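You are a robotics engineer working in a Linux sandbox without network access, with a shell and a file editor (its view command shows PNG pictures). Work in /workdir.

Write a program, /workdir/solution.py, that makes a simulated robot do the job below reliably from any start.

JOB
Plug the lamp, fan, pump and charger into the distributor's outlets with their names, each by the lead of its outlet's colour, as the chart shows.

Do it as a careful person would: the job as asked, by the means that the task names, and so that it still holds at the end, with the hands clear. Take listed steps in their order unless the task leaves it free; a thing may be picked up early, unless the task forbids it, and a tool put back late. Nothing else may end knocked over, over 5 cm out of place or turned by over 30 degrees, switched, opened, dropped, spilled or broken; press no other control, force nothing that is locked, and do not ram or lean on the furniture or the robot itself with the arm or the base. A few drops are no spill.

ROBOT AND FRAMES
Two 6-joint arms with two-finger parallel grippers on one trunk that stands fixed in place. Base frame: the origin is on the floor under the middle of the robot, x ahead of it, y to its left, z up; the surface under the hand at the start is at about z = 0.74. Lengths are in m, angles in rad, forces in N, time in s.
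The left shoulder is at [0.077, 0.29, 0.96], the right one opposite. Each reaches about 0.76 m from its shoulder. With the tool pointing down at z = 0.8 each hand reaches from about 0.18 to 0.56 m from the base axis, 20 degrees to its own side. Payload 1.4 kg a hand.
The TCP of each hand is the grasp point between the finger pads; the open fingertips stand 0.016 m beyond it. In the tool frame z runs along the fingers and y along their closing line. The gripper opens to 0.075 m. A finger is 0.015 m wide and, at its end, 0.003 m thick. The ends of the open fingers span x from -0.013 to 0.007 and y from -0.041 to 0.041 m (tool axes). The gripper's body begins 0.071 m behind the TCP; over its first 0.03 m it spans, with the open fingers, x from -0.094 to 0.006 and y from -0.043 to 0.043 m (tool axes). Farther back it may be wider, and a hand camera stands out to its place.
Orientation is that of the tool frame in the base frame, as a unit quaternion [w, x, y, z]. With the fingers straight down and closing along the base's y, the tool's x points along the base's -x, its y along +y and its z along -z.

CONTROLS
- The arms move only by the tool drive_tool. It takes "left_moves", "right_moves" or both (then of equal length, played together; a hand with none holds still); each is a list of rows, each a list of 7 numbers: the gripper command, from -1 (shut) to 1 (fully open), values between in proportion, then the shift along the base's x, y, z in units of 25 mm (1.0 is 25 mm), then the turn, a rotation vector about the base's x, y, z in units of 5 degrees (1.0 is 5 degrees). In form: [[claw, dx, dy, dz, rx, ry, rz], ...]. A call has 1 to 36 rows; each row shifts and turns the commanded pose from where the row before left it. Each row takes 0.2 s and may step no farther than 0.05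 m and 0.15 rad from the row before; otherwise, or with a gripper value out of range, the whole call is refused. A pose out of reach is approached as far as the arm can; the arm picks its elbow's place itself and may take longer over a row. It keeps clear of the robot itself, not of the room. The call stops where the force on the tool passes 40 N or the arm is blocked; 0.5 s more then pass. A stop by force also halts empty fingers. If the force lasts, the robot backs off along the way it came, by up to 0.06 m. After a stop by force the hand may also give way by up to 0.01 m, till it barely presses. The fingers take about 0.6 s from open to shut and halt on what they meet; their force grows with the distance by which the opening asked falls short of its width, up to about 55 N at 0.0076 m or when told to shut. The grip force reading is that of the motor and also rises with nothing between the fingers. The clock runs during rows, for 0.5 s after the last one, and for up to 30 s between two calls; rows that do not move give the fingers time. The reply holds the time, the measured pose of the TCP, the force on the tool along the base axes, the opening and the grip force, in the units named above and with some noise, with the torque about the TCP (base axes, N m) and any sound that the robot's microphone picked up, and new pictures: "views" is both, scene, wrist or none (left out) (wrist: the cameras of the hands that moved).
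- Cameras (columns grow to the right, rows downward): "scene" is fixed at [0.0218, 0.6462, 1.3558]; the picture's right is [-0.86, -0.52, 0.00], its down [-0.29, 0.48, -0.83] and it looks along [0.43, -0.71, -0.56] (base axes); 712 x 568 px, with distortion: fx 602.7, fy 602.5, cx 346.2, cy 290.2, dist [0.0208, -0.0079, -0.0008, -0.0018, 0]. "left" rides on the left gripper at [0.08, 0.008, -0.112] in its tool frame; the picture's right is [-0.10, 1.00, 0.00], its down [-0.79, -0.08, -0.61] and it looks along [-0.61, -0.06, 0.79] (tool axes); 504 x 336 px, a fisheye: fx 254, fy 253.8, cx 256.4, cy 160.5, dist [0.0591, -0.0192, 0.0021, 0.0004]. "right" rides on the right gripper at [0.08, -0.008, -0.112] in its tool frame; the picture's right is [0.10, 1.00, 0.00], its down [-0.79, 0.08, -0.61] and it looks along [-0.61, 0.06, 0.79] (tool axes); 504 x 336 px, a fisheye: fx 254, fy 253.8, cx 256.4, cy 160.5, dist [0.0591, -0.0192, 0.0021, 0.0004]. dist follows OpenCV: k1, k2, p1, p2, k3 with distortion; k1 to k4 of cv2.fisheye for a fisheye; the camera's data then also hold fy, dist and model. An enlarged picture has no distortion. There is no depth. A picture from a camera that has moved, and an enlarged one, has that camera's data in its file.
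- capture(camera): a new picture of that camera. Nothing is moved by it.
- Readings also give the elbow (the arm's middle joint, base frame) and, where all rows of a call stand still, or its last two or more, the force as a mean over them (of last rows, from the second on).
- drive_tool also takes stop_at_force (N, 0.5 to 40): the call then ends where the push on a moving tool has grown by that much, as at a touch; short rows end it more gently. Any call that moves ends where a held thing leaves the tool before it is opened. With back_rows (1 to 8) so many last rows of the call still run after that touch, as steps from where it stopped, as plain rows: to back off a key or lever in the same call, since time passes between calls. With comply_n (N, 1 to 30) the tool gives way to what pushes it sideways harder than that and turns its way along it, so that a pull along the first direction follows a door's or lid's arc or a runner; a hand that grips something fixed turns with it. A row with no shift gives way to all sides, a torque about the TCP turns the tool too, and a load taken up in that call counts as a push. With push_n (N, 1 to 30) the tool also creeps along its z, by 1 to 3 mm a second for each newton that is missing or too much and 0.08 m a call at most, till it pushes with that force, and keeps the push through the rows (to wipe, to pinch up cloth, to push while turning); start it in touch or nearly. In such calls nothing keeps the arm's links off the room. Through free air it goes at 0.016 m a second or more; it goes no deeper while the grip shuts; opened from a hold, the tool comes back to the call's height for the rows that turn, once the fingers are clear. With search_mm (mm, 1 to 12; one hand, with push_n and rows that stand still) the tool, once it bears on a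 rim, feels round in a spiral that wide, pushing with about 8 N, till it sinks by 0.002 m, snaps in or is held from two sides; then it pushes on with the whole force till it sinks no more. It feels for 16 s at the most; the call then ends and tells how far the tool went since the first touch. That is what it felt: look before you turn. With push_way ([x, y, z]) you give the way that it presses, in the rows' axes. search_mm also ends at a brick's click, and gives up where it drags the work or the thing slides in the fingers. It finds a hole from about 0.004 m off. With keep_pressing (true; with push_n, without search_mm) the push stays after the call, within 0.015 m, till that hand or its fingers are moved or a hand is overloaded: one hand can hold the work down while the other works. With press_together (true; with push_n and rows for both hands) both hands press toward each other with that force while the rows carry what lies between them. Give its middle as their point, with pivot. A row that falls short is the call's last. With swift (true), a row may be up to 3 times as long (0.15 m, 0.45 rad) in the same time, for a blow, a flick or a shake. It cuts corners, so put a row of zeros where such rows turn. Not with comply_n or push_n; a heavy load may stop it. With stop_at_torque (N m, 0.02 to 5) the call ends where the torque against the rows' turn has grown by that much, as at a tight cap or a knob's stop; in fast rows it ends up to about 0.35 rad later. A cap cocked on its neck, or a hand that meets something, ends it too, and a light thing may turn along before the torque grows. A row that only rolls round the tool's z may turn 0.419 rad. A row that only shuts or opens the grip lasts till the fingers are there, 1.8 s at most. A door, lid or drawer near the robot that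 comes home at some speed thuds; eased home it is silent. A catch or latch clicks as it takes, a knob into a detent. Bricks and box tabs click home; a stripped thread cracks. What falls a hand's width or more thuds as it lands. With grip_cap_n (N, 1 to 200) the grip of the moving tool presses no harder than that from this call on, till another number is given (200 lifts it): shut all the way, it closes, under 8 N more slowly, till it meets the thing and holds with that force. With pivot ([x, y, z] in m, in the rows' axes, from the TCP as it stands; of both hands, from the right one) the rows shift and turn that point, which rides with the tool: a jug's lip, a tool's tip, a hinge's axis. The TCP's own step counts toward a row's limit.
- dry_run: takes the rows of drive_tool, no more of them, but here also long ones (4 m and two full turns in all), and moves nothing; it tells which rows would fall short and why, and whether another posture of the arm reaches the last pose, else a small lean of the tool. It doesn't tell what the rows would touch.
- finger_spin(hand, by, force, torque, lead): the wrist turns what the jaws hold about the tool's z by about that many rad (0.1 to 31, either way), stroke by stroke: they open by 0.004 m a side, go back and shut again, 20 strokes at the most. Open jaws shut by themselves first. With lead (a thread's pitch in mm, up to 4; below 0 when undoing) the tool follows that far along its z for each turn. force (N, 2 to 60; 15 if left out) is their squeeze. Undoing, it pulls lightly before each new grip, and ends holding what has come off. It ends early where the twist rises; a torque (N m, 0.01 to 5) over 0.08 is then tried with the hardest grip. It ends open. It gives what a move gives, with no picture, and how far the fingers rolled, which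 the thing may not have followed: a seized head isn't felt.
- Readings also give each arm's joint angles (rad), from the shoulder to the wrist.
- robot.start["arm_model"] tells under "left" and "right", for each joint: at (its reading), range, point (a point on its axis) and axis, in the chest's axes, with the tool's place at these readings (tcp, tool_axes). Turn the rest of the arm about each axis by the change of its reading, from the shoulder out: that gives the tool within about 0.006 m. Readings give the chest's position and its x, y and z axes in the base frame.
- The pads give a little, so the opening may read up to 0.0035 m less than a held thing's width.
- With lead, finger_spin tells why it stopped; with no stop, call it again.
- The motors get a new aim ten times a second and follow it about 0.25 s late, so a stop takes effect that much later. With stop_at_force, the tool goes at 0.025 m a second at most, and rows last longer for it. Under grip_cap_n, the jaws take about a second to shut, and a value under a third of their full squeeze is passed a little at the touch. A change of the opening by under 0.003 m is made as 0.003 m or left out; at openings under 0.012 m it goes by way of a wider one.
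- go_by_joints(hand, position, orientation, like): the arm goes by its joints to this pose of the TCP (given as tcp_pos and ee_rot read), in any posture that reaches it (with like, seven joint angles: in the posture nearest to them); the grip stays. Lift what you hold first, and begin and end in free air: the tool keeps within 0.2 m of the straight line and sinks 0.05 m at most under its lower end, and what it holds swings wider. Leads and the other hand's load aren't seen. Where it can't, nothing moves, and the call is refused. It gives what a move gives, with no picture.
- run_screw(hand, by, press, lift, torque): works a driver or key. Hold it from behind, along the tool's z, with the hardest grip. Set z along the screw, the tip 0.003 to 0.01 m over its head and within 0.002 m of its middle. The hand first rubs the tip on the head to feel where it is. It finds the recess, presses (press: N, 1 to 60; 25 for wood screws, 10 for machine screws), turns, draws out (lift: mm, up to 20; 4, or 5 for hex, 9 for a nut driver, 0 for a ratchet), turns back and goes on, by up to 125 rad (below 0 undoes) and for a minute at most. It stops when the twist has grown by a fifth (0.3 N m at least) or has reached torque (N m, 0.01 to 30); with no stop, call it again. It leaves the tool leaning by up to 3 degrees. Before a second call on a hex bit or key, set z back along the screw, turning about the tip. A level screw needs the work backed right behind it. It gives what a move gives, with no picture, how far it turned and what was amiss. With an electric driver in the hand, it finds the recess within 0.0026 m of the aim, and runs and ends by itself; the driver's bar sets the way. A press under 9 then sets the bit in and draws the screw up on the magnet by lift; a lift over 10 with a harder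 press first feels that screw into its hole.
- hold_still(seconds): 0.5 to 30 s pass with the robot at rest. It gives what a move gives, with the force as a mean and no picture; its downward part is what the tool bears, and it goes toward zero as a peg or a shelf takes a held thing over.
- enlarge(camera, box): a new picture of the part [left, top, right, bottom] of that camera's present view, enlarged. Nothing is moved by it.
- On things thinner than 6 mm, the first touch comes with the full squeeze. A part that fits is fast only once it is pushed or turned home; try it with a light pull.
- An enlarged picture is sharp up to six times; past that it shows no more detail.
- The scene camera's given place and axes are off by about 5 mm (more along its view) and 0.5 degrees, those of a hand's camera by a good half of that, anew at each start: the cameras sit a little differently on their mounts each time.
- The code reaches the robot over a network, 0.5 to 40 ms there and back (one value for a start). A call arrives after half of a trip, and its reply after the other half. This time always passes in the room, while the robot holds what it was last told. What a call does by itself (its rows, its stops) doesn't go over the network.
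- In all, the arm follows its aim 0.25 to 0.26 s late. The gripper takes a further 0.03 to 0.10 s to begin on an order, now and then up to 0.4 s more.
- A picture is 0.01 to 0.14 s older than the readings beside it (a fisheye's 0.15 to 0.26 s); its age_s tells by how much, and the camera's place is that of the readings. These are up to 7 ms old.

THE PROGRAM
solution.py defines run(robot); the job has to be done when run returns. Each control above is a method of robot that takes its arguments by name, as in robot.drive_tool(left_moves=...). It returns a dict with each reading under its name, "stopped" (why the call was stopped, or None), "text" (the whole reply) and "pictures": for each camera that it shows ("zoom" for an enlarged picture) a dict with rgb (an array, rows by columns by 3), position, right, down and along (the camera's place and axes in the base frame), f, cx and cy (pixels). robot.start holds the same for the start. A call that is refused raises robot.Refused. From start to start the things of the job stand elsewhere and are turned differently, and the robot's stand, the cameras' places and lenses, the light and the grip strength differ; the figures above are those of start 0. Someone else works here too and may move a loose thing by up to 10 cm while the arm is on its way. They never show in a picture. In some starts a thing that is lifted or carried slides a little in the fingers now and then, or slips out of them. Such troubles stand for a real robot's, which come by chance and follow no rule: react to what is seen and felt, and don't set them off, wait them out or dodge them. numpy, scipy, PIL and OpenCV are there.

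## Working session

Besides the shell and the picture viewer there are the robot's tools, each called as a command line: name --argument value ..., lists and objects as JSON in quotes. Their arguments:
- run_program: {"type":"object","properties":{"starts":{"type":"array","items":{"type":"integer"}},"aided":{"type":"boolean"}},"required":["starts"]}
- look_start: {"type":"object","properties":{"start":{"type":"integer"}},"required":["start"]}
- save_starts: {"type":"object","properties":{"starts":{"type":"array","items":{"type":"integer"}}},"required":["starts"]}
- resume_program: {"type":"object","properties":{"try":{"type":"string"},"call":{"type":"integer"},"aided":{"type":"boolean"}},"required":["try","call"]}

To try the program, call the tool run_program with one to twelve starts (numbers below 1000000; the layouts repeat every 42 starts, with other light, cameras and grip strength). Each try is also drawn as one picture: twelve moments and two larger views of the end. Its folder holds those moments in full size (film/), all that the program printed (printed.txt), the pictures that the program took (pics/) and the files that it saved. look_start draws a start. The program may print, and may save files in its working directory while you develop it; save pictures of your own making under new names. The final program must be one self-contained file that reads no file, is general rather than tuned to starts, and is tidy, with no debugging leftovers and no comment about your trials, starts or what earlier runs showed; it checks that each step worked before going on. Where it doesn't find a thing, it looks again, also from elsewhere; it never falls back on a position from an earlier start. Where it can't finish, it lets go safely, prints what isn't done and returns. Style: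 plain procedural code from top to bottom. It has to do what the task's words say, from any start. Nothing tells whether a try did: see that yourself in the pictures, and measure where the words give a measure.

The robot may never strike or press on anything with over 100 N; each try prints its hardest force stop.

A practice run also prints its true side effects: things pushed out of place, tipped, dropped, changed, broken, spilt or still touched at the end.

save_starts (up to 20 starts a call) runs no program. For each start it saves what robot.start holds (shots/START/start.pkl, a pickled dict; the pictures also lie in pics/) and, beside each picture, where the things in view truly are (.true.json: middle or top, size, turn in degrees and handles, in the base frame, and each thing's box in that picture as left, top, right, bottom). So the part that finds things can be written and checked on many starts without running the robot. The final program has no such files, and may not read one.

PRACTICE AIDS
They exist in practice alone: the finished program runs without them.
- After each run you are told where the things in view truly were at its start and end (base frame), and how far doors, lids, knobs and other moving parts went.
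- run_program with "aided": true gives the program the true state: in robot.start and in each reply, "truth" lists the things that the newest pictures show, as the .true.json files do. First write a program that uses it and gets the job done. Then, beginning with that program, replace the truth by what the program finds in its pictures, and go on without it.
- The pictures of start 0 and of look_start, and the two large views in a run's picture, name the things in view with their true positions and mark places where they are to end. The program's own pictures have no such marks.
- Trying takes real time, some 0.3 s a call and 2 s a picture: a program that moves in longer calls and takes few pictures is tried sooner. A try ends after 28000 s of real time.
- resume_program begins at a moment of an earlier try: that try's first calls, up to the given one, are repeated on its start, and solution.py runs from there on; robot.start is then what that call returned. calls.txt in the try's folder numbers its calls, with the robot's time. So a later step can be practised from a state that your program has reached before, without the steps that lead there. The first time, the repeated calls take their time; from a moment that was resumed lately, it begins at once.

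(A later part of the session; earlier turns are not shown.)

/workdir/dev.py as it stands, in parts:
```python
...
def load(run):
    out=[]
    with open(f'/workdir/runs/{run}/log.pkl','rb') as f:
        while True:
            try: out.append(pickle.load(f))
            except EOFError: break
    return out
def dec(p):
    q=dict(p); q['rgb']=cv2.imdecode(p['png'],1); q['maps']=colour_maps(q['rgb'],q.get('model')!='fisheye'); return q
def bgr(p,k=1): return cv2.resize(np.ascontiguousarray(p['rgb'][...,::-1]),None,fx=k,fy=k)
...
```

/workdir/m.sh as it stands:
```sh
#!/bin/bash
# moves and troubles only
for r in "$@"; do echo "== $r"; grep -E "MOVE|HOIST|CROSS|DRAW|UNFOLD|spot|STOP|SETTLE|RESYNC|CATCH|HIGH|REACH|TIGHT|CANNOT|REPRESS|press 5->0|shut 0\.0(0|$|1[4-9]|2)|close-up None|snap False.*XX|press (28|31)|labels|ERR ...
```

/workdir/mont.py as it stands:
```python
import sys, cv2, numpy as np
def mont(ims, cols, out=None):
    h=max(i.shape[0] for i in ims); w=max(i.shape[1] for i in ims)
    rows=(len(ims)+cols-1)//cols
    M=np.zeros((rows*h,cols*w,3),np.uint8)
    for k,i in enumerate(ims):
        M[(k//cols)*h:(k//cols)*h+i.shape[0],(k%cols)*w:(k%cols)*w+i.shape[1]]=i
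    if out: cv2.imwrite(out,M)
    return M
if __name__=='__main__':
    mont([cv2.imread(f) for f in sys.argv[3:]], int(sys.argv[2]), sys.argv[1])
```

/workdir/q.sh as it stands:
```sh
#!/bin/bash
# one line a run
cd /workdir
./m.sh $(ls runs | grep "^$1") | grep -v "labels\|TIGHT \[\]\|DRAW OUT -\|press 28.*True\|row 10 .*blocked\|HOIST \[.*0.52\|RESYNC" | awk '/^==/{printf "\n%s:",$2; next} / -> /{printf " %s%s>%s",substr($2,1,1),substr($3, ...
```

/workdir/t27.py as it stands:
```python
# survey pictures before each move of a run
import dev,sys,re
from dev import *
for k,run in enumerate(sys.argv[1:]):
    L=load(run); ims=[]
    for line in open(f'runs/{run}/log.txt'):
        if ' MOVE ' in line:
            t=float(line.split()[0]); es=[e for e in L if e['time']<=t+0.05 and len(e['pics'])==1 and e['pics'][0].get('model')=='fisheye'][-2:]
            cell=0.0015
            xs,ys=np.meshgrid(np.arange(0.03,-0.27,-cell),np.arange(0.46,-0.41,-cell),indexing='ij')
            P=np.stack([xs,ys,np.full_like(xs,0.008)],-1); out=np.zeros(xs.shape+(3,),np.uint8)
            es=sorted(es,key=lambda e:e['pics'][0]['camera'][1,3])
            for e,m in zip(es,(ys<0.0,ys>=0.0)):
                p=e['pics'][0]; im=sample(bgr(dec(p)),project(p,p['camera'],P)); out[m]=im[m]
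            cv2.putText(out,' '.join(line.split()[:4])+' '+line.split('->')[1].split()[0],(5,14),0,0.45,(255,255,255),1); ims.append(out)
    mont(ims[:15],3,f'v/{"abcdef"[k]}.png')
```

run_program --starts '[80,81,82,83,84,85,86,87,48,50,52,64]' --aided true

```text
start 80: the program ran to its end; ended at 636 s after 384 calls; force stops 0; side effects: none; picture: runs/034_start80/film.png
truly, at the start (base frame, m): yellow lead middle [0.443, -0.085, 0.744]; yellow plug middle [0.399, -0.207, 0.747], turned 162.0 degrees; yellow plug middle [0.442, -0.221, 0.747], turned 162.0 degrees; green lead middle [0.394, 0.072, 0.743]; green plug middle [0.389, 0.204, 0.747], turned -8.0 degrees; green plug middle [0.434, 0.198, 0.747], turned -8.0 degrees; blue lead middle [0.338, 0.167, 0.743]; blue plug middle [0.362, 0.296, 0.747], turned -17.0 degrees; blue plug middle [0.405, 0.283, 0.747], turned -17.0 degrees; red lead middle [0.416, -0.168, 0.743]; red plug middle [0.32, -0.261, 0.747], turned 144.0 degrees; red plug middle [0.357, -0.288, 0.747], turned 142.0 degrees; walnut wedge middle [0.457, 0.455, 0.751], turned 0.0 degrees
truly, at the end (base frame, m): yellow lead middle [0.352, 0.174, 0.764]; yellow plug middle [0.469, 0.07, 0.776], turned -91.0 degrees; yellow plug middle [0.469, 0.3, 0.776], turned -128.0 degrees; green lead middle [0.353, 0.064, 0.753]; green plug middle [0.469, 0.18, 0.776], turned -90.0 degrees; green plug middle [0.469, -0.05, 0.776], turned -90.0 degrees; blue lead middle [0.352, -0.054, 0.759]; blue plug middle [0.469, 0.03, 0.776], turned -90.0 degrees; blue plug middle [0.469, -0.16, 0.776], turned -90.0 degrees; red lead middle [0.391, -0.151, 0.769]; red plug middle [0.469, -0.28, 0.776], turned -90.0 degrees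; red plug middle [0.469, -0.01, 0.776], turned -90.0 degrees; step ladder middle [0.337, -0.714, 0.957], turned -90.0 degrees; walnut wedge middle [0.457, 0.455, 0.751], turned 0.0 degrees; oak guard rail middle [0.345, 0.62, 0.744], turned -90.0 degrees; white shelf strip middle [0.5, 0.53, 0.776], turned 0.0 degrees

start 81: the program ran to its end; ended at 878 s after 511 calls; force stops 0; side effects: none; picture: runs/034_start81/film.png
truly, at the start (base frame, m): yellow lead middle [0.363, -0.217, 0.748]; yellow plug middle [0.392, -0.347, 0.747], turned -156.0 degrees; yellow plug middle [0.433, -0.328, 0.747], turned -156.0 degrees; green lead middle [0.443, 0.077, 0.743]; green plug middle [0.397, 0.193, 0.747], turned 21.0 degrees; green plug middle [0.439, 0.209, 0.747], turned 21.0 degrees; blue lead middle [0.265, 0.053, 0.742]; blue plug middle [0.304, 0.18, 0.747], turned -27.0 degrees; blue plug middle [0.344, 0.159, 0.747], turned -27.0 degrees; red lead middle [0.381, -0.09, 0.743]; red plug middle [0.312, -0.204, 0.747], turned 158.0 degrees; red plug middle [0.354, -0.221, 0.747], turned 158.0 degrees; oak guard rail middle [0.345, 0.57, 0.744], turned -90.0 degrees; walnut wedge middle [0.457, 0.405, 0.751], turned 0.0 degrees; white shelf strip middle [0.5, 0.48, 0.776], turned 0.0 degrees; white shelf strip middle [0.5, 0.535, 0.776], turned 0.0 degrees
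truly, at the end (base frame, m): yellow lead middle [0.363, 0.136, 0.77]; yellow plug middle [0.469, 0.25, 0.776], turned -90.0 degrees; yellow plug middle [0.466, 0.02, 0.778], turned -90.0 degrees; green lead middle [0.425, -0.003, 0.766]; green plug middle [0.469, 0.13, 0.776], turned 90.0 degrees; green plug middle [0.469, -0.1, 0.776], turned -90.0 degrees; blue lead middle [0.346, -0.114, 0.761]; blue plug middle [0.469, -0.02, 0.775], turned -90.0 degrees; blue plug middle [0.468, -0.21, 0.776], turned -90.0 degrees; red lead middle [0.365, -0.181, 0.766]; red plug middle [0.468, -0.329, 0.776], turned -93.0 degrees; red plug middle [0.469, -0.06, 0.776], turned -89.0 degrees; oak guard rail middle [0.345, 0.57, 0.744], turned -90.0 degrees; walnut wedge middle [0.457, 0.405, 0.751], turned 0.0 degrees; white shelf strip middle [0.5, 0.48, 0.776], turned 0.0 degrees; step ladder middle [0.337, -0.764, 0.957], turned -90.0 degrees

start 82: the program ran to its end; ended at 1098 s after 633 calls; force stops 1, the hardest at 93 N; side effects: none; picture: runs/034_start82/film.png
truly, at the start (base frame, m): yellow lead middle [0.372, -0.067, 0.743]; yellow plug middle [0.382, -0.182, 0.747], turned -151.0 degrees; yellow plug middle [0.428, -0.201, 0.747], turned -168.0 degrees; green lead middle [0.421, 0.106, 0.743]; green plug middle [0.4, 0.237, 0.747], turned -1.0 degrees; green plug middle [0.445, 0.236, 0.747], turned -1.0 degrees; blue lead middle [0.351, 0.193, 0.743]; blue plug middle [0.357, 0.323, 0.747], turned -6.0 degrees; blue plug middle [0.401, 0.318, 0.747], turned -6.0 degrees; red lead middle [0.316, -0.12, 0.743]; red plug middle [0.297, -0.262, 0.747], turned 175.0 degrees; red plug middle [0.343, -0.239, 0.747], turned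 176.0 degrees; walnut wedge middle [0.457, 0.455, 0.751], turned 0.0 degrees
truly, at the end (base frame, m): yellow lead middle [0.438, 0.222, 0.776]; yellow plug middle [0.469, 0.3, 0.776], turned 90.0 degrees; yellow plug middle [0.469, 0.071, 0.776], turned 88.0 degrees; green lead middle [0.398, 0.054, 0.77]; green plug middle [0.469, 0.18, 0.776], turned 90.0 degrees; green plug middle [0.469, -0.05, 0.776], turned -90.0 degrees; blue lead middle [0.347, -0.064, 0.757]; blue plug middle [0.468, 0.029, 0.776], turned -89.0 degrees; blue plug middle [0.468, -0.161, 0.775], turned -89.0 degrees; red lead middle [0.396, -0.162, 0.772]; red plug middle [0.468, -0.011, 0.776], turned -90.0 degrees; red plug middle [0.468, -0.28, 0.777], turned -90.0 degrees; step ladder middle [0.337, -0.714, 0.957], turned -90.0 degrees; walnut wedge middle [0.457, 0.455, 0.751], turned 0.0 degrees; oak guard rail middle [0.345, 0.62, 0.744], turned -90.0 degrees; white shelf strip middle [0.5, 0.53, 0.776], turned 0.0 degrees

start 83: the program ran to its end; ended at 688 s after 387 calls; force stops 0; side effects: none; picture: runs/034_start83/film.png
truly, at the start (base frame, m): yellow lead middle [0.426, -0.077, 0.743]; yellow plug middle [0.411, -0.209, 0.747], turned -177.0 degrees; yellow plug middle [0.456, -0.207, 0.747], turned -177.0 degrees; green lead middle [0.353, 0.167, 0.744]; green plug middle [0.383, 0.296, 0.747], turned -28.0 degrees; green plug middle [0.426, 0.278, 0.747], turned -20.0 degrees; blue lead middle [0.373, 0.263, 0.743]; blue plug middle [0.378, 0.395, 0.747], turned -16.0 degrees; blue plug middle [0.424, 0.387, 0.747], turned -10.0 degrees; red lead middle [0.257, -0.002, 0.741]; red plug middle [0.294, -0.129, 0.747], turned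 -154.0 degrees; red plug middle [0.334, -0.11, 0.747], turned -154.0 degrees; walnut wedge middle [0.457, 0.455, 0.751], turned 0.0 degrees
truly, at the end (base frame, m): yellow lead middle [0.369, 0.183, 0.759]; yellow plug middle [0.469, 0.3, 0.776], turned -90.0 degrees; yellow plug middle [0.469, 0.07, 0.776], turned -90.0 degrees; green lead middle [0.354, 0.057, 0.753]; green plug middle [0.469, 0.18, 0.776], turned -90.0 degrees; green plug middle [0.469, -0.05, 0.776], turned -91.0 degrees; blue lead middle [0.347, -0.064, 0.757]; blue plug middle [0.469, 0.03, 0.776], turned -90.0 degrees; blue plug middle [0.469, -0.16, 0.777], turned -90.0 degrees; red lead middle [0.359, -0.147, 0.756]; red plug middle [0.469, -0.28, 0.776], turned -90.0 degrees; red plug middle [0.469, -0.01, 0.776], turned -90.0 degrees; step ladder middle [0.337, -0.714, 0.957], turned -90.0 degrees; walnut wedge middle [0.457, 0.455, 0.751], turned 0.0 degrees; oak guard rail middle [0.345, 0.62, 0.744], turned -90.0 degrees; white shelf strip middle [0.5, 0.53, 0.776], turned 0.0 degrees

start 84: the program ran to its end; ended at 633 s after 378 calls; force stops 0; side effects: none; picture: runs/034_start84/film.png
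truly, at the start (base frame, m): yellow lead middle [0.409, -0.166, 0.743]; yellow plug middle [0.395, -0.298, 0.747], turned -176.0 degrees; yellow plug middle [0.439, -0.295, 0.747], turned -176.0 degrees; green lead middle [0.422, 0.208, 0.743]; green plug middle [0.39, 0.337, 0.747], turned 4.0 degrees; green plug middle [0.434, 0.34, 0.747], turned 4.0 degrees; blue lead middle [0.379, 0.08, 0.743]; blue plug middle [0.298, 0.185, 0.747], turned 28.0 degrees; blue plug middle [0.337, 0.206, 0.747], turned 28.0 degrees; red lead middle [0.301, -0.037, 0.743]; red plug middle [0.29, -0.17, 0.747], turned -175.0 degrees; red plug middle [0.335, -0.165, 0.747], turned -175.0 degrees; walnut wedge middle [0.457, 0.455, 0.751], turned 0.0 degrees
truly, at the end (base frame, m): yellow lead middle [0.37, 0.184, 0.758]; yellow plug middle [0.469, 0.3, 0.776], turned -90.0 degrees; yellow plug middle [0.469, 0.07, 0.776], turned -90.0 degrees; green lead middle [0.4, 0.04, 0.761]; green plug middle [0.469, 0.18, 0.776], turned 90.0 degrees; green plug middle [0.469, -0.05, 0.776], turned -90.0 degrees; blue lead middle [0.43, -0.067, 0.765]; blue plug middle [0.469, 0.03, 0.776], turned 90.0 degrees; blue plug middle [0.469, -0.16, 0.776], turned -90.0 degrees; red lead middle [0.358, -0.14, 0.759]; red plug middle [0.469, -0.28, 0.776], turned -90.0 degrees; red plug middle [0.469, -0.01, 0.776], turned -90.0 degrees; step ladder middle [0.337, -0.714, 0.957], turned -90.0 degrees; oak guard rail middle [0.345, 0.62, 0.744], turned -90.0 degrees; walnut wedge middle [0.457, 0.455, 0.751], turned 0.0 degrees; white shelf strip middle [0.5, 0.53, 0.776], turned 0.0 degrees

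start 85: the program ran to its end; ended at 654 s after 386 calls; force stops 0; side effects: none; picture: runs/034_start85/film.png
truly, at the start (base frame, m): yellow lead middle [0.356, -0.146, 0.743]; yellow plug middle [0.382, -0.277, 0.747], turned -159.0 degrees; yellow plug middle [0.424, -0.26, 0.747], turned -159.0 degrees; green lead middle [0.439, 0.274, 0.743]; green plug middle [0.48, 0.386, 0.747], turned -13.0 degrees; green plug middle [0.524, 0.376, 0.747], turned -13.0 degrees; blue lead middle [0.326, 0.159, 0.743]; blue plug middle [0.296, 0.288, 0.747], turned 3.0 degrees; blue plug middle [0.341, 0.291, 0.747], turned 3.0 degrees; red lead middle [0.258, -0.152, 0.741]; red plug middle [0.288, -0.282, 0.747], turned -157.0 degrees; red plug middle [0.33, -0.264, 0.747], turned -157.0 degrees; walnut wedge middle [0.457, 0.455, 0.751], turned 0.0 degrees
truly, at the end (base frame, m): yellow lead middle [0.352, 0.177, 0.767]; yellow plug middle [0.469, 0.07, 0.776], turned -90.0 degrees; yellow plug middle [0.468, 0.3, 0.776], turned 172.0 degrees; green lead middle [0.369, 0.058, 0.761]; green plug middle [0.469, -0.05, 0.776], turned -90.0 degrees; green plug middle [0.469, 0.18, 0.776], turned 90.0 degrees; blue lead middle [0.384, -0.046, 0.764]; blue plug middle [0.469, 0.03, 0.776], turned -102.0 degrees; blue plug middle [0.469, -0.16, 0.776], turned -90.0 degrees; red lead middle [0.359, -0.144, 0.757]; red plug middle [0.468, -0.28, 0.776], turned -90.0 degrees; red plug middle [0.469, -0.01, 0.776], turned -90.0 degrees; step ladder middle [0.337, -0.714, 0.957], turned -90.0 degrees; walnut wedge middle [0.457, 0.455, 0.751], turned 0.0 degrees; oak guard rail middle [0.345, 0.62, 0.744], turned -90.0 degrees; white shelf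 strip middle [0.5, 0.53, 0.776], turned 0.0 degrees

start 86: the program ran to its end; ended at 989 s after 540 calls; force stops 1, the hardest at 40 N; side effects: none; picture: runs/034_start86/film.png
truly, at the start (base frame, m): yellow lead middle [0.463, -0.078, 0.768]; yellow plug middle [0.391, -0.182, 0.747], turned 155.0 degrees; yellow plug middle [0.432, -0.201, 0.747], turned 155.0 degrees; green lead middle [0.507, 0.276, 0.749]; green plug middle [0.459, 0.387, 0.747], turned 9.0 degrees; green plug middle [0.503, 0.394, 0.747], turned 9.0 degrees; blue lead middle [0.395, 0.082, 0.743]; blue plug middle [0.359, 0.21, 0.747], turned 6.0 degrees; blue plug middle [0.404, 0.215, 0.747], turned 6.0 degrees; red lead middle [0.353, -0.136, 0.743]; red plug middle [0.326, -0.266, 0.747], turned 178.0 degrees; red plug middle [0.371, -0.268, 0.747], turned 178.0 degrees; walnut wedge middle [0.457, 0.455, 0.751], turned 0.0 degrees
truly, at the end (base frame, m): yellow lead middle [0.394, 0.207, 0.775]; yellow plug middle [0.468, 0.07, 0.777], turned 90.0 degrees; yellow plug middle [0.467, 0.3, 0.777], turned -90.0 degrees; green lead middle [0.357, 0.08, 0.767]; green plug middle [0.468, -0.05, 0.776], turned -90.0 degrees; green plug middle [0.469, 0.18, 0.776], turned 91.0 degrees; blue lead middle [0.364, -0.061, 0.767]; blue plug middle [0.469, 0.03, 0.776], turned -89.0 degrees; blue plug middle [0.469, -0.16, 0.776], turned -90.0 degrees; red lead middle [0.359, -0.151, 0.758]; red plug middle [0.469, -0.28, 0.776], turned -91.0 degrees; red plug middle [0.468, -0.011, 0.776], turned -87.0 degrees; step ladder middle [0.337, -0.714, 0.957], turned -90.0 degrees; walnut wedge middle [0.457, 0.455, 0.751], turned 0.0 degrees; oak guard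 rail middle [0.345, 0.62, 0.744], turned -90.0 degrees; white shelf strip middle [0.5, 0.53, 0.776], turned 0.0 degrees

start 87: the program ran to its end; ended at 1385 s after 780 calls; force stops 0; side effects: none; picture: runs/034_start87/film.png
truly, at the start (base frame, m): yellow lead middle [0.338, -0.185, 0.743]; yellow plug middle [0.387, -0.308, 0.747], turned -148.0 degrees; yellow plug middle [0.426, -0.285, 0.747], turned -148.0 degrees; green lead middle [0.452, 0.243, 0.743]; green plug middle [0.487, 0.325, 0.747], turned 24.0 degrees; green plug middle [0.528, 0.343, 0.747], turned 24.0 degrees; blue lead middle [0.285, 0.104, 0.743]; blue plug middle [0.308, 0.235, 0.747], turned -20.0 degrees; blue plug middle [0.35, 0.22, 0.747], turned -20.0 degrees; red lead middle [0.277, -0.194, 0.744]; red plug middle [0.288, -0.328, 0.747], turned -165.0 degrees; red plug middle [0.331, -0.315, 0.747], turned -165.0 degrees; oak guard rail middle [0.345, 0.57, 0.744], turned -90.0 degrees; walnut wedge middle [0.457, 0.405, 0.751], turned 0.0 degrees; white shelf strip middle [0.5, 0.48, 0.776], turned 0.0 degrees; white shelf strip middle [0.5, 0.535, 0.776], turned 0.0 degrees
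truly, at the end (base frame, m): yellow lead middle [0.351, 0.132, 0.76]; yellow plug middle [0.469, 0.02, 0.776], turned -90.0 degrees; yellow plug middle [0.469, 0.25, 0.776], turned -90.0 degrees; green lead middle [0.434, 0.014, 0.763]; green plug middle [0.469, -0.1, 0.776], turned -91.0 degrees; green plug middle [0.469, 0.13, 0.776], turned -91.0 degrees; blue lead middle [0.347, -0.116, 0.756]; blue plug middle [0.468, -0.02, 0.776], turned -89.0 degrees; blue plug middle [0.469, -0.21, 0.776], turned -91.0 degrees; red lead middle [0.357, -0.195, 0.758]; red plug middle [0.469, -0.33, 0.776], turned -91.0 degrees; red plug middle [0.465, -0.06, 0.777], turned -91.0 degrees; oak guard rail middle [0.345, 0.57, 0.744], turned -90.0 degrees; walnut wedge middle [0.457, 0.405, 0.751], turned 0.0 degrees; white shelf strip middle [0.5, 0.48, 0.776], turned 0.0 degrees; step ladder middle [0.337, -0.764, 0.957], turned -90.0 degrees

start 48: the program ran to its end; ended at 1300 s after 669 calls; force stops 0; side effects: none; picture: runs/034_start48/film.png
truly, at the start (base frame, m): yellow lead middle [0.422, -0.077, 0.744]; yellow plug middle [0.412, -0.193, 0.747], turned -162.0 degrees; yellow plug middle [0.455, -0.219, 0.747], turned -173.0 degrees; green lead middle [0.419, 0.033, 0.744]; green plug middle [0.393, 0.159, 0.747], turned -7.0 degrees; green plug middle [0.44, 0.167, 0.747], turned 8.0 degrees; blue lead middle [0.319, 0.139, 0.743]; blue plug middle [0.292, 0.269, 0.747], turned 2.0 degrees; blue plug middle [0.337, 0.271, 0.747], turned 2.0 degrees; red lead middle [0.315, -0.167, 0.743]; red plug middle [0.283, -0.296, 0.747], turned 176.0 degrees; red plug middle [0.327, -0.299, 0.747], turned 176.0 degrees
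truly, at the end (base frame, m): yellow lead middle [0.353, 0.135, 0.759]; yellow plug middle [0.469, 0.25, 0.776], turned 90.0 degrees; yellow plug middle [0.469, 0.02, 0.776], turned 90.0 degrees; green lead middle [0.366, 0.024, 0.757]; green plug middle [0.469, -0.1, 0.776], turned 91.0 degrees; green plug middle [0.469, 0.13, 0.776], turned -42.0 degrees; blue lead middle [0.421, -0.102, 0.766]; blue plug middle [0.469, -0.02, 0.776], turned 90.0 degrees; blue plug middle [0.468, -0.21, 0.776], turned -90.0 degrees; red lead middle [0.358, -0.195, 0.758]; red plug middle [0.468, -0.33, 0.776], turned -91.0 degrees; red plug middle [0.468, -0.06, 0.776], turned -90.0 degrees; oak guard rail middle [0.345, 0.57, 0.744], turned -90.0 degrees; walnut wedge middle [0.457, 0.405, 0.751], turned 0.0 degrees; white shelf strip middle [0.5, 0.48, 0.776], turned 0.0 degrees; step ladder middle [0.337, -0.764, 0.957], turned -90.0 degrees

start 50: the program ran to its end; ended at 859 s after 462 calls; force stops 0; side effects: none; picture: runs/034_start50/film.png
truly, at the start (base frame, m): yellow lead middle [0.372, -0.173, 0.744]; yellow plug middle [0.409, -0.301, 0.747], turned -159.0 degrees; yellow plug middle [0.448, -0.281, 0.747], turned -154.0 degrees; green lead middle [0.458, 0.258, 0.743]; green plug middle [0.462, 0.357, 0.747], turned 25.0 degrees; green plug middle [0.503, 0.376, 0.747], turned 25.0 degrees; blue lead middle [0.275, 0.162, 0.742]; blue plug middle [0.314, 0.289, 0.747], turned -27.0 degrees; blue plug middle [0.354, 0.268, 0.747], turned -27.0 degrees; red lead middle [0.325, -0.129, 0.743]; red plug middle [0.303, -0.261, 0.747], turned 179.0 degrees; red plug middle [0.339, -0.259, 0.747], turned 179.0 degrees; walnut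 wedge middle [0.457, 0.455, 0.751], turned 0.0 degrees
truly, at the end (base frame, m): yellow lead middle [0.351, 0.18, 0.756]; yellow plug middle [0.469, 0.07, 0.775], turned -90.0 degrees; yellow plug middle [0.469, 0.3, 0.776], turned -90.0 degrees; green lead middle [0.377, 0.033, 0.756]; green plug middle [0.469, -0.05, 0.776], turned 90.0 degrees; green plug middle [0.469, 0.18, 0.776], turned 90.0 degrees; blue lead middle [0.348, -0.064, 0.754]; blue plug middle [0.469, 0.03, 0.776], turned -90.0 degrees; blue plug middle [0.469, -0.16, 0.776], turned -90.0 degrees; red lead middle [0.369, -0.149, 0.767]; red plug middle [0.468, -0.279, 0.776], turned -92.0 degrees; red plug middle [0.468, -0.011, 0.777], turned -87.0 degrees; step ladder middle [0.337, -0.714, 0.957], turned -90.0 degrees; walnut wedge middle [0.457, 0.455, 0.751], turned 0.0 degrees; oak guard rail middle [0.345, 0.62, 0.744], turned -90.0 degrees; white shelf strip middle [0.5, 0.53, 0.776], turned 0.0 degrees

start 52: the program ran to its end; ended at 685 s after 386 calls; force stops 0; side effects: none; picture: runs/034_start52/film.png
truly, at the start (base frame, m): yellow lead middle [0.427, -0.188, 0.743]; yellow plug middle [0.417, -0.321, 0.747], turned -175.0 degrees; yellow plug middle [0.461, -0.317, 0.747], turned -175.0 degrees; green lead middle [0.405, 0.401, 0.751]; green plug middle [0.406, 0.495, 0.752], turned 122.0 degrees; green plug middle [0.277, 0.473, 0.747], turned -155.0 degrees; blue lead middle [0.304, 0.254, 0.743]; blue plug middle [0.363, 0.373, 0.747], turned -36.0 degrees; blue plug middle [0.399, 0.346, 0.747], turned -36.0 degrees; red lead middle [0.33, -0.015, 0.743]; red plug middle [0.286, -0.141, 0.747], turned 171.0 degrees; red plug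 middle [0.331, -0.148, 0.747], turned 171.0 degrees; walnut wedge middle [0.395, 0.471, 0.744], turned 162.0 degrees
truly, at the end (base frame, m): yellow lead middle [0.351, 0.182, 0.76]; yellow plug middle [0.469, 0.07, 0.776], turned -90.0 degrees; yellow plug middle [0.469, 0.3, 0.776], turned -90.0 degrees; green lead middle [0.45, 0.074, 0.78]; green plug middle [0.469, -0.05, 0.776], turned 90.0 degrees; green plug middle [0.468, 0.179, 0.776], turned 92.0 degrees; blue lead middle [0.359, -0.069, 0.772]; blue plug middle [0.469, 0.03, 0.776], turned -90.0 degrees; blue plug middle [0.469, -0.16, 0.776], turned -91.0 degrees; red lead middle [0.36, -0.134, 0.756]; red plug middle [0.468, -0.28, 0.777], turned -91.0 degrees; red plug middle [0.469, -0.01, 0.776], turned -90.0 degrees; walnut wedge middle [0.395, 0.422, 0.744], turned 167.0 degrees; step ladder middle [0.337, -0.714, 0.957], turned -90.0 degrees; oak guard rail middle [0.345, 0.62, 0.744], turned -90.0 degrees; white shelf strip middle [0.5, 0.53, 0.776], turned 0.0 degrees

start 64: the program ran to its end; ended at 1867 s after 998 calls; force stops 0; side effects: none; picture: runs/034_start64/film.png
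truly, at the start (base frame, m): yellow lead middle [0.338, -0.278, 0.744]; yellow plug middle [0.246, -0.375, 0.747], turned 146.0 degrees; yellow plug middle [0.284, -0.398, 0.747], turned 148.0 degrees; green lead middle [0.445, -0.234, 0.744]; green plug middle [0.525, -0.131, 0.747], turned -44.0 degrees; green plug middle [0.557, -0.161, 0.747], turned -47.0 degrees; blue lead middle [0.465, -0.046, 0.743]; blue plug middle [0.59, -0.002, 0.747], turned -80.0 degrees; blue plug middle [0.598, -0.046, 0.747], turned -80.0 degrees; red lead middle [0.238, -0.439, 0.743]; red plug middle [0.122, -0.504, 0.747], turned 129.0 degrees; red plug middle [0.15, -0.539, 0.747], turned 129.0 degrees
truly, at the end (base frame, m): yellow lead middle [0.446, -0.123, 0.758]; yellow plug middle [0.452, -0.282, 0.776], turned -135.0 degrees; yellow plug middle [0.614, -0.119, 0.776], turned -135.0 degrees; green lead middle [0.357, -0.219, 0.765]; green plug middle [0.529, -0.204, 0.775], turned 45.0 degrees; green plug middle [0.367, -0.367, 0.776], turned -135.0 degrees; blue lead middle [0.273, -0.29, 0.762]; blue plug middle [0.423, -0.31, 0.775], turned -135.0 degrees; blue plug middle [0.289, -0.444, 0.776], turned -136.0 degrees; red lead middle [0.234, -0.301, 0.757]; red plug middle [0.15, -0.434, 0.747], turned -178.0 degrees; red plug middle [0.395, -0.338, 0.776], turned 87.0 degrees
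Not done: the red lead is not fully plugged into its device.
```

```bash
cd /workdir; ./q.sh 034 1100 | grep -v "start64"; for s in 81 87 86; do echo == $s; grep -E "socket |REPRESS" runs/034_start$s/log.txt | tail -12 | sed -E 's/ yaw.*//' | cut -c1-130; done
```

```text
034_start48: [45.1 Xyellow/green Xgreen/yellow] rr>-0.02 rr>-0.29 [198.8 Xyellow/green Xgreen/yellow] rg>-0.06 lg>0.17 rb>-0.17 rbU>-0.17 [528.9 REPRESS] rb>0.02 lb>0.02 rb>0.02 rbU>-0.17 rb>0.02 ry>0.06 ry>None ry>None [948.5 shut 0.004] [950.2 spot (-110,240,7.0 h0)] ly>0.06 ly>0.29 lg>0.17 rg>-0.06
034_start50: [43.0 Xyellow/red Xred/yellow] lg>-0.06 [85.2 shut 0.0] [101.0 Xyellow/red Xred/yellow] lg>None [140.3 Xyellow/red Xred/yellow] lg>None [172.0 shut 0.0015] [173.8 spot (-110,-0,7.0 h0)] [209.5 Xyellow/red Xred/yellow] rg>-0.06 [263.3 press 5->0] lg>0.17 [375.9 Xyellow/red Xred/yellow] lb>-0.17 rb>0.02 [527.2 Xyellow/red Xred/yellow] rr>-0.02 rr>-0.29 ry>0.06 ly>0.29
034_start52: lg>-0.06 lg>0.17 lg>-0.06 [197.4 HIGH carry] lb>-0.17 rb>0.02 ry>0.06 ly>0.29 lr>-0.02 rr>-0.29
034_start80: [43.9 Xyellow/red] lg>-0.06 lg>0.17 [195.7 Xyellow/red] lb>-0.17 rb>0.02 [329.1 Xyellow/red] ly>0.06 ly>0.29 rr>-0.02 rr>-0.29
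034_start81: [44.8 Xyellow/red] lg>-0.06 lg>0.17 [197.7 Xyellow/red Xred/yellow] lr>-0.02 lr>None [316.0 spot (-140,-150,7.0 h-45)] rr>-0.29 rb>-0.17 rb>0.02 [524.5 press 5->0] [547.8 REPRESS] ry>0.06 [610.0 HOIST [-0.1 0.35 0.47] 1.4 0] [625.2 AX[0.23 0. 0. 0.25 0.02]] [625.2 CANNOT insert False] [628.4 spot (-110,180,7.0 h0)] lgU>0.17 ly>0.29 ly>0.06
034_start82: [44.2 Xyellow/red Xred/yellow] rr>-0.02 rr>-0.29 lg>-0.06 [244.1 press 5->0] lg>0.17 lb>-0.17 rb>0.02 ry>0.06 ly>0.06 [534.0 close-up None] ry>None [576.0 shut 0.0034] [577.7 spot (-80,90,7.0 h0)] [592.4 STOP right row 15 (right hand): the fo] ry>0.06 ly>None [713.2 spot (-110,300,7.0 h45)] ly>0.29 [798.6 REPRESS] [829.0 REPRESS] rr>-0.29 [902.1 close-up None] rr>-0.02 rr>-0.29 [047.7 REPRESS]
034_start83: [46.0 Xgreen/blue] lg>-0.06 lg>0.17 rr>-0.02 rr>-0.29 lb>-0.17 lb>0.02 ry>0.06 ry>0.06 ly>0.29
034_start84: lg>-0.06 lg>0.17 rb>-0.17 rb>0.02 ry>0.06 ly>0.29 lr>-0.02 rr>-0.29
034_start85: lg>-0.06 lg>0.17 lb>-0.17 rb>0.02 ry>0.06 ly>0.29 rr>-0.02 rr>-0.29
034_start86: rr>-0.02 rr>-0.29 rb>-0.17 rb>0.02 lg>-0.06 [384.8 press 5->0] rgU>-0.06 [499.7 HOIST [-0.1 0.3 0.47] 1.4 0] lg>0.17 ly>0.06 [653.0 shut 0.0] ry>0.06 ry>None [718.5 shut 0.0014] [720.2 spot (-110,120,7.0 h0)] ry>None [778.5 spot (-140,210,7.0 h-68)] ly>0.29 ly>0.06 [926.9 STOP left row 6 (left hand): the force] [944.0 REPRESS]
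034_start87: [44.7 Xred/yellow] lg>-0.06 [76.8 close-up None] lg>-0.06 lg>None [168.7 shut 0.0021] [170.4 spot (-110,-60,7.0 h0)] [200.6 Xyellow/red Xyellow/green CR] rg>-0.06 lg>0.17 [362.0 Xred/yellow] rb>-0.17 [425.5 REPRESS] rb>0.02 [516.2 REPRESS] lbU>0.02 [591.8 press 28.0->4.0] [595.7 press 31.0->4.0] [598.8 SETTLE failed 1 [-55. 3.6 4.4]] [601.0 spot (-110,60,7.0 h45)] rb>0.02 ry>0.06 [737.2 HOIST [-0.1 0.35 0.47] 1.4 0] ly>0.29 [841.7 REPRESS] rr>-0.02 [919.4 press 28.0->4.0] [922.0 STOP right row 11 (right hand): the ar] [922.0 press 31.0->4.0] [927.7 AX[0. 0. 0.36 0.23 0.01]] [927.7 CANNOT insert False] [930.9 spot (-110,-60,7.0 h0)] rgU>-0.06 rr>-0.29 rr>-0.02 [126.2 press 28.0->4.0] [130.2 press 31.0->4.0] [133.2 AX[0. 0. 0.47 0.25 0.01]] [133.2 CANNOT insert False] [136.3 spot (-80,-90,7.0 h45)] rgU>-0.06 rr>-0.02 [270.5 press 28.0->4.0] [273.0 STOP right row 11 (right hand): the ar] [273.0 press 31.0->4.0] [298.7 press 28.0->4.0] [302.6 press 31.0->4.0] [307.5 REPRESS] [341.3 REPRESS]

Not done: the red lead is not fully plugged into its device.
== 81
 654.9    socket 0.17 (-15.2,170.2,36.4 h-0.3 p-1.1) share 0.95 fill 1.00 TRUE [0.469, 0.13, 0.776]
 695.6    socket 0.17 (-15.1,170.0,36.0 h0.2 p0.1) share 0.99 fill 1.00 TRUE [0.469, 0.13, 0.776]
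 761.0    socket 0.29 (-16.4,289.6,35.9 h-0.0 p0.1) share 0.95 fill 1.00 TRUE [0.469, 0.25, 0.776]
 830.3    socket 0.06 (-16.5,59.7,36.1 h1.0 p-2.5) share 0.95 fill 1.00 TRUE [0.466, 0.02, 0.778]
 837.6    socket -0.29 (-16.6,-288.9,36.3 h-2.8 p-0.4) share 0.96 fill 1.00 TRUE [0.468, -0.329, 0.776]
 840.6    socket -0.17 (-16.7,-169.9,36.2 h-0.4 p1.0) share 0.95 fill 1.00 TRUE [0.468, -0.21, 0.776]
 848.8    socket -0.06 (-16.0,-60.0,36.3 h0.6 p-0.3) share 0.59 fill 1.00 TRUE [0.469, -0.1, 0.776]
 857.6    socket -0.02 (-15.8,-20.4,36.3 h0.7 p-1.1) share 0.54 fill 1.00 TRUE [0.469, -0.06, 0.776]
 866.0    socket 0.02 (-16.6,19.8,36.1 h0.5 p0.5) share 0.62 fill 1.00 TRUE [0.469, -0.02, 0.775]
 868.5    socket 0.06 (-16.3,59.7,36.0 h1.0 p-2.6) share 0.97 fill 1.00 TRUE [0.466, 0.02, 0.778]
 871.5    socket 0.17 (-15.0,170.1,36.0 h0.1 p-0.3) share 0.97 fill 1.00 TRUE [0.469, 0.13, 0.776]
 874.5    socket 0.29 (-16.5,290.1,36.0 h0.1 p-0.0) share 0.97 fill 1.00 TRUE [0.469, 0.25, 0.776]
== 87
1307.5    REPRESS
1323.2    socket -0.02 (-17.7,-19.5,36.1 h-1.3 p-1.3) share 0.79 fill 1.00 TRUE [0.466, -0.06, 0.777]
1327.0    socket -0.29 (-16.6,-289.7,36.0 h-0.6 p0.0) share 0.88 fill 1.00 TRUE [0.469, -0.33, 0.776]
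1329.8    socket -0.17 (-16.7,-169.8,36.3 h-0.8 p0.9) share 0.91 fill 1.00 TRUE [0.469, -0.21, 0.776]
1332.7    socket -0.06 (-16.2,-59.7,36.0 h-0.8 p0.6) share 0.59 fill 1.00 TRUE [0.469, -0.1, 0.776]
1341.3    socket -0.02 (-17.1,-19.5,35.8 h-0.6 p-1.8) share 0.77 fill 1.00 TRUE [0.466, -0.06, 0.777]
1341.3    REPRESS
1356.9    socket -0.02 (-18.3,-19.7,36.0 h-0.4 p-1.8) share 0.86 fill 1.00 TRUE [0.465, -0.06, 0.777]
1365.8    socket 0.02 (-16.0,19.6,36.0 h0.7 p0.1) share 0.56 fill 1.00 TRUE [0.468, -0.02, 0.776]
1374.4    socket 0.06 (-15.7,60.1,35.9 h0.1 p-0.2) share 0.92 fill 1.00 TRUE [0.469, 0.02, 0.776]
1377.6    socket 0.17 (-15.3,170.2,36.1 h-0.1 p0.2) share 0.95 fill 1.00 TRUE [0.469, 0.13, 0.776]
1380.7    socket 0.29 (-16.3,289.9,35.9 h0.4 p-0.1) share 0.96 fill 1.00 TRUE [0.469, 0.25, 0.776]
== 86
 865.4    socket 0.29 (-16.1,290.1,35.9 h0.2 p-2.1) share 0.98 fill 1.00 TRUE [0.467, 0.3, 0.777]
 933.4    socket 0.06 (-15.9,59.8,36.0 h0.8 p-1.2) share 0.93 fill 1.00 TRUE [0.468, 0.07, 0.777]
 940.9    socket -0.29 (-15.9,-288.7,35.9 h-0.5 p-0.6) share 0.96 fill 1.00 TRUE [0.469, -0.28, 0.776]
 944.0    socket -0.17 (-19.6,-168.8,36.2 h-1.9 p0.4) share 0.96 fill 1.00 TRUE [0.465, -0.159, 0.776]
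 944.0    REPRESS
 962.7    socket -0.17 (-15.2,-169.5,36.2 h-0.1 p0.2) share 0.99 fill 1.00 TRUE [0.469, -0.16, 0.776]
 965.6    socket -0.06 (-16.0,-59.8,36.0 h-0.4 p-0.4) share 0.60 fill 1.00 TRUE [0.468, -0.05, 0.776]
 968.2    socket -0.02 (-16.7,-21.3,35.9 h2.8 p0.2) share 0.61 fill 1.00 TRUE [0.468, -0.011, 0.776]
 976.7    socket 0.02 (-16.1,19.8,36.1 h0.7 p0.2) share 0.63 fill 1.00 TRUE [0.469, 0.03, 0.776]
 979.3    socket 0.06 (-15.6,59.9,35.9 h0.6 p-1.3) share 0.96 fill 1.00 TRUE [0.468, 0.07, 0.777]
 982.3    socket 0.17 (-15.3,169.9,36.1 h0.5 p-0.3) share 0.89 fill 1.00 TRUE [0.469, 0.18, 0.776]
 985.4    socket 0.29 (-16.6,289.9,36.0 h0.5 p-1.3) share 0.94 fill 1.00 TRUE [0.467, 0.3, 0.777]
```

```bash
cd /workdir && awk '$1>540 && $1<600' runs/034_start82/log.txt | grep -v "score\|locate" | cut -c1-200; awk '$2+0>576 && $2+0<600' runs/034_start82/calls.txt; echo; awk '$1>805 && $1<831' runs/034_start81/log.txt | grep -v "score\|locate" | cut -c1-200; echo;  awk '$1>912 && $1<934' runs/034_start86/log.txt | grep -v "score\|locate\|near" | cut -c1-200
```

```text
 552.6 survey y(-0.055,-0.211,-73,0.83,1.00) y(-0.068,-0.218,-104,0.30,1.00)
 552.6 MOVE right yellow (-93.0,-126.0,7.0 h-60.0 p0.0) -> None style [0.0, 0.45, 0.0, -0.008] roll None cost -2.23
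 564.4    close-up (-89.0,-128.0,7.0 h-60.0 p0.0) fit 0.99 TRUE [0.429, -0.2, 0.747] yaw -163.0 tilt 90
 564.4    grip swept 0.1 opening 0.03 higher 0
 566.8    close-up (-87.0,-130.0,7.0 h-60.0 p0.0) fit 0.97 TRUE [0.429, -0.2, 0.747] yaw -163.0 tilt 90
 566.8    grip swept 0.0 opening 0.03 higher 0
 574.5    down miss [-0.2 -1.2 -3.3]
 576.0    shut 0.0034
 577.7    spot (-80.0,90.0,7.0 h0.0 p0.0)
 577.7    HOIST [-0.1   -0.126  0.52 ] 0.8 0
 585.2    HOIST [-0.1  -0.27  0.52] 0.8 0
 585.2    RESYNC right [ 0.041 -0.05   0.003 -0.002  0.002  0.019]
 592.4    STOP right: stopped in row 15 (right hand): the force on the tool passed its limit at 93 N (the readings are from after the stop); the commanded pose is now the measured one
347 577.7 s drive_tool
348 578.9 s dry_run
349 585.2 s drive_tool
350 585.2 s capture
351 585.3 s dry_run
352 589.0 s drive_tool
353 589.0 s capture
354 592.4 s drive_tool
355 593.7 s drive_tool
356 594.9 s drive_tool
357 596.0 s drive_tool
358 598.8 s drive_tool

 806.2    held (-77.6,58.8,40.0 h-0.1 p-0.7) share 0.93 change [ 0.1  0.7 -0.2  0.2 -0.2  0.9] TRUE [0.407, 0.019, 0.78] yaw -90.0 tilt 90
 812.5    near -0.034 miss [-0.1 -0.2 -0.1 -1.6 -0.8 -0.8]
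 813.4    near -0.031 miss [-0.1 -0.2 -0.1 -0.4 -0.1 -0.3]
 814.4    near -0.029 miss [ 0.3  0.   0.  -0.5 -0.2  0.1]
 815.3    near -0.026 miss [ 0.2  0.1  0.1 -0.4  0.1  0.2]
 816.2    near -0.023 miss [ 0.4  0.3  0.  -1.3  0.2 -0.2]
 817.3    press 2->2 depth 3.5 off [-0.2  0.1  0.3  3.5  0.7 -0.3] F [-2.2, 0.8, -0.7] snap False
 818.4    press 5->5 depth 6.2 off [-0.1 -0.3  0.3  6.2  1.2  0.2] F [-2.7, -0.6, 0.3] snap False
 819.6    press 9->9 depth 9.1 off [ 0.2 -0.2  0.2  9.1  2.   0.4] F [-7.5, -0.8, -0.3] snap False
 822.1    press 24.0->4.0 depth 11.2 off [ 0.1  0.2  0.2 11.2  1.1  0.3] F [-3.6, -1.3, 2.5] snap False
 825.4    press 28.0->4.0 depth 10.9 off [ 0.1  0.7  0.1 11.   1.   0.6] F [-3.9, 0.0, -0.2] snap True
 826.5    press 2->0 depth 9.5 off [ 0.1  0.8 -0.1  9.6  0.7 -0.1] F [-1.0, -0.2, 0.0] snap False
 830.3    socket 0.06 (-16.5,59.7,36.1 h1.0 p-2.5) share 0.95 fill 1.00 TRUE [0.466, 0.02, 0.778] yaw -90.0 tilt 86

 912.7    held (-82.3,60.7,40.6 h0.3 p-3.8) share 0.94 change [ 0.3  4.1  0.2 -2.4  0.1  2.3] TRUE [0.4, 0.071, 0.782] yaw 90.0 tilt 85
 923.0    press 2->2 depth 5.3 off [-0.1 -0.2  0.2  5.2  0.  -0.3] F [-0.6, -1.0, -0.5] snap False
 924.2    press 5->5 depth 7.5 off [-0.  -0.5  0.3  7.4  0.2 -0.2] F [-4.0, 0.2, -1.4] snap False
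 925.3    press 9->9 depth 10.4 off [ 0.1 -0.8  0.4 10.3  0.6  0.2] F [-8.0, 0.8, -2.6] snap False
 926.9    STOP left: stopped in row 6 (left hand): the force on the tool passed its limit at 40 N (the readings are from after the stop); the commanded pose is now the measured one
 926.9    press 24.0->4.0 depth 13.5 off [-0.4 -0.6  0.4 13.4  0.3 -1. ] F [-1.0, 0.3, -1.9] snap True
 928.4    press 10->6 depth 14.5 off [ 0.  -0.   1.1 14.5 -0.1  0.3] F [-4.1, 0.1, -1.9] snap False
 929.5    press 2->0 depth 12.7 off [-0.   0.3  0.7 12.7 -0.9 -0.5] F [0.8, -0.2, -1.0] snap False
 933.4    socket 0.06 (-15.9,59.8,36.0 h0.8 p-1.2) share 0.93 fill 1.00 TRUE [0.468, 0.07, 0.777] yaw 90.0 tilt 88
```

```bash
cd /workdir && rm -f v/*.png; python3 t27.py 034_start82; cp v/a.png v/b.png; python3 - <<'EOF'
import dev,sys
from dev import *
ims=[]
for run,ts in (('034_start81',(830.3,)),('034_start87',(900,927.7,1250,1356.9)),('034_start86',(933.4,))):
    L=load(run)
    for t in ts:
        e=min([e for e in L if len(e['pics'])==2],key=lambda e:abs(e['time']-t))
        row=[]
        for p in e['pics']:
            im=bgr(dec(p)); im=cv2.resize(im,None,fx=336/im.shape[0],fy=336/im.shape[0]); cv2.putText(im,run[-2:]+' '+str(e['time']),(5,20),0,0.6,(255,255,255),2); row.append(im)
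        ims.append(np.concatenate(row,1))
mont(ims,2,'v/a.png')
EOF
```

```text
(no output)
```

View /workdir/v/a.png

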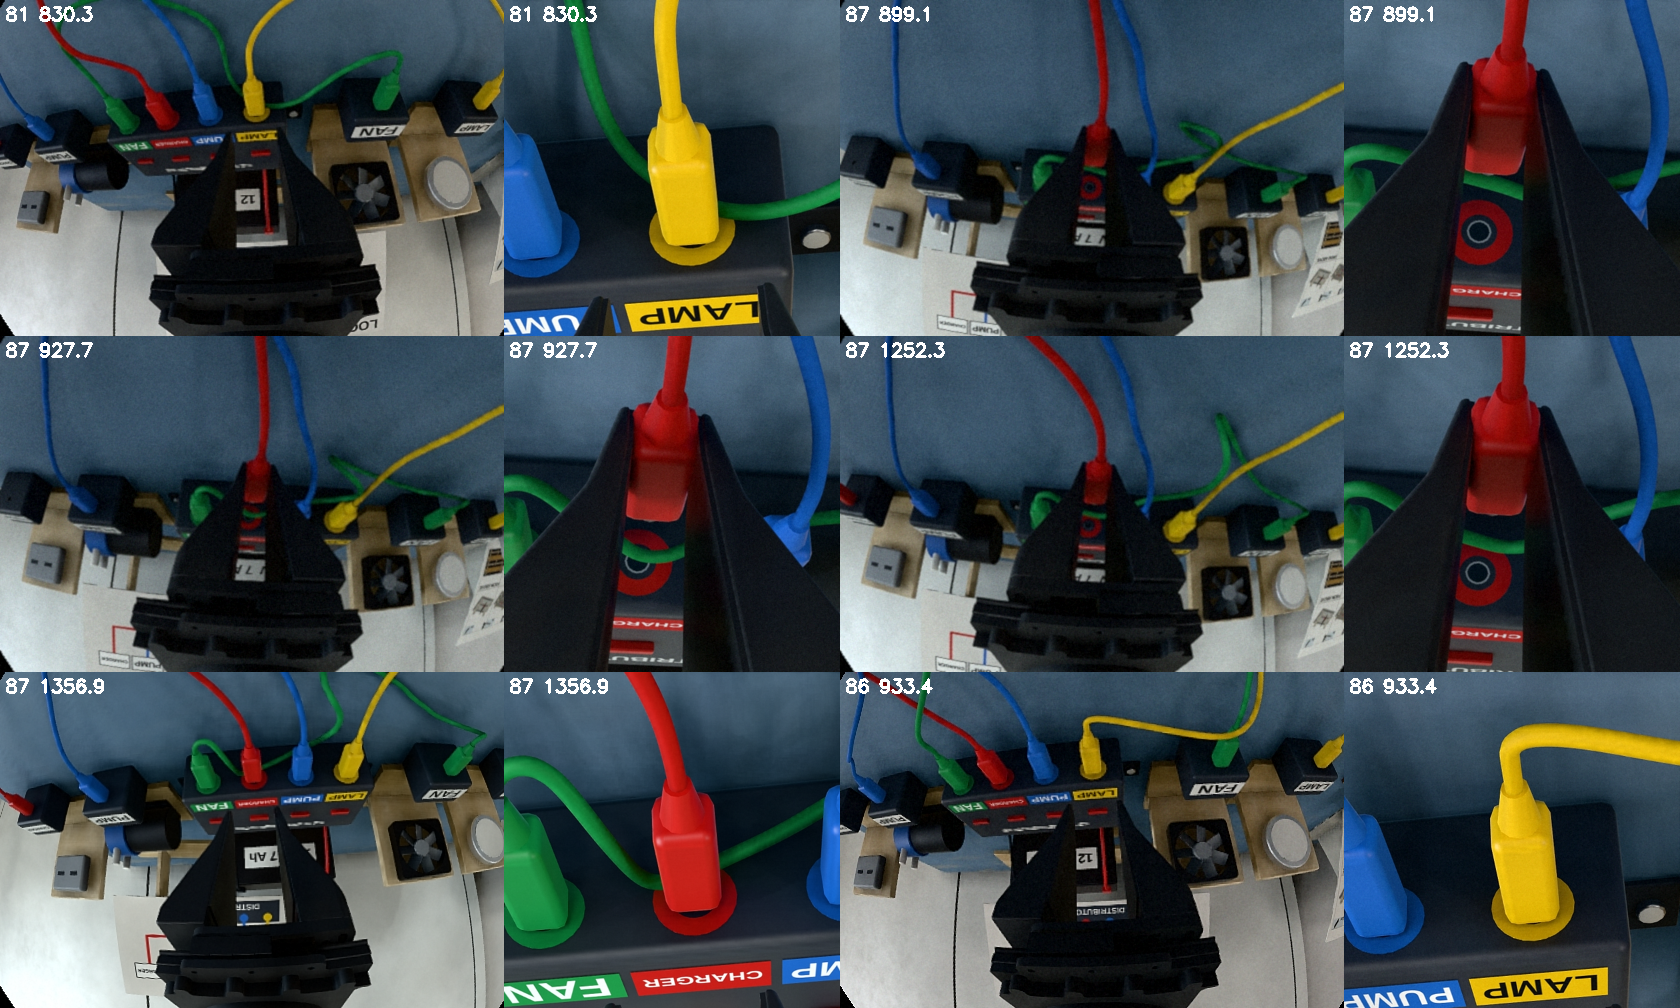

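```bash
cd /workdir && rm -f v/*.png; python3 t27.py 034_start87 034_start81 034_start82; python3 - <<'EOF'
import cv2,numpy as np
a=cv2.imread('v/a.png'); b=cv2.imread('v/b.png'); c=cv2.imread('v/c.png')
cv2.imwrite('v/a.png',np.concatenate([a[200:804],b[:804]],0))
EOF
grep -E "DRAW|HIGH" runs/034_start8[17]/log.txt
```

```text
runs/034_start81/log.txt: 160.4    DRAW OUT -0.17 0.32 0.6
runs/034_start81/log.txt: 367.6    DRAW OUT -0.17 0.32 0.6
runs/034_start81/log.txt: 670.4    DRAW OUT -0.17 0.32 0.6
runs/034_start87/log.txt: 317.3    DRAW OUT -0.17 0.32 0.6
runs/034_start87/log.txt: 563.7    DRAW OUT -0.17 0.32 0.6
runs/034_start87/log.txt: 601.0    DRAW OUT -0.17 0.32 0.2
runs/034_start87/log.txt: 664.0    DRAW OUT -0.17 0.32 0.6
runs/034_start87/log.txt: 972.2    DRAW OUT -0.17 0.32 0.6
runs/034_start87/log.txt:1181.8    DRAW OUT -0.17 0.32 0.6
```

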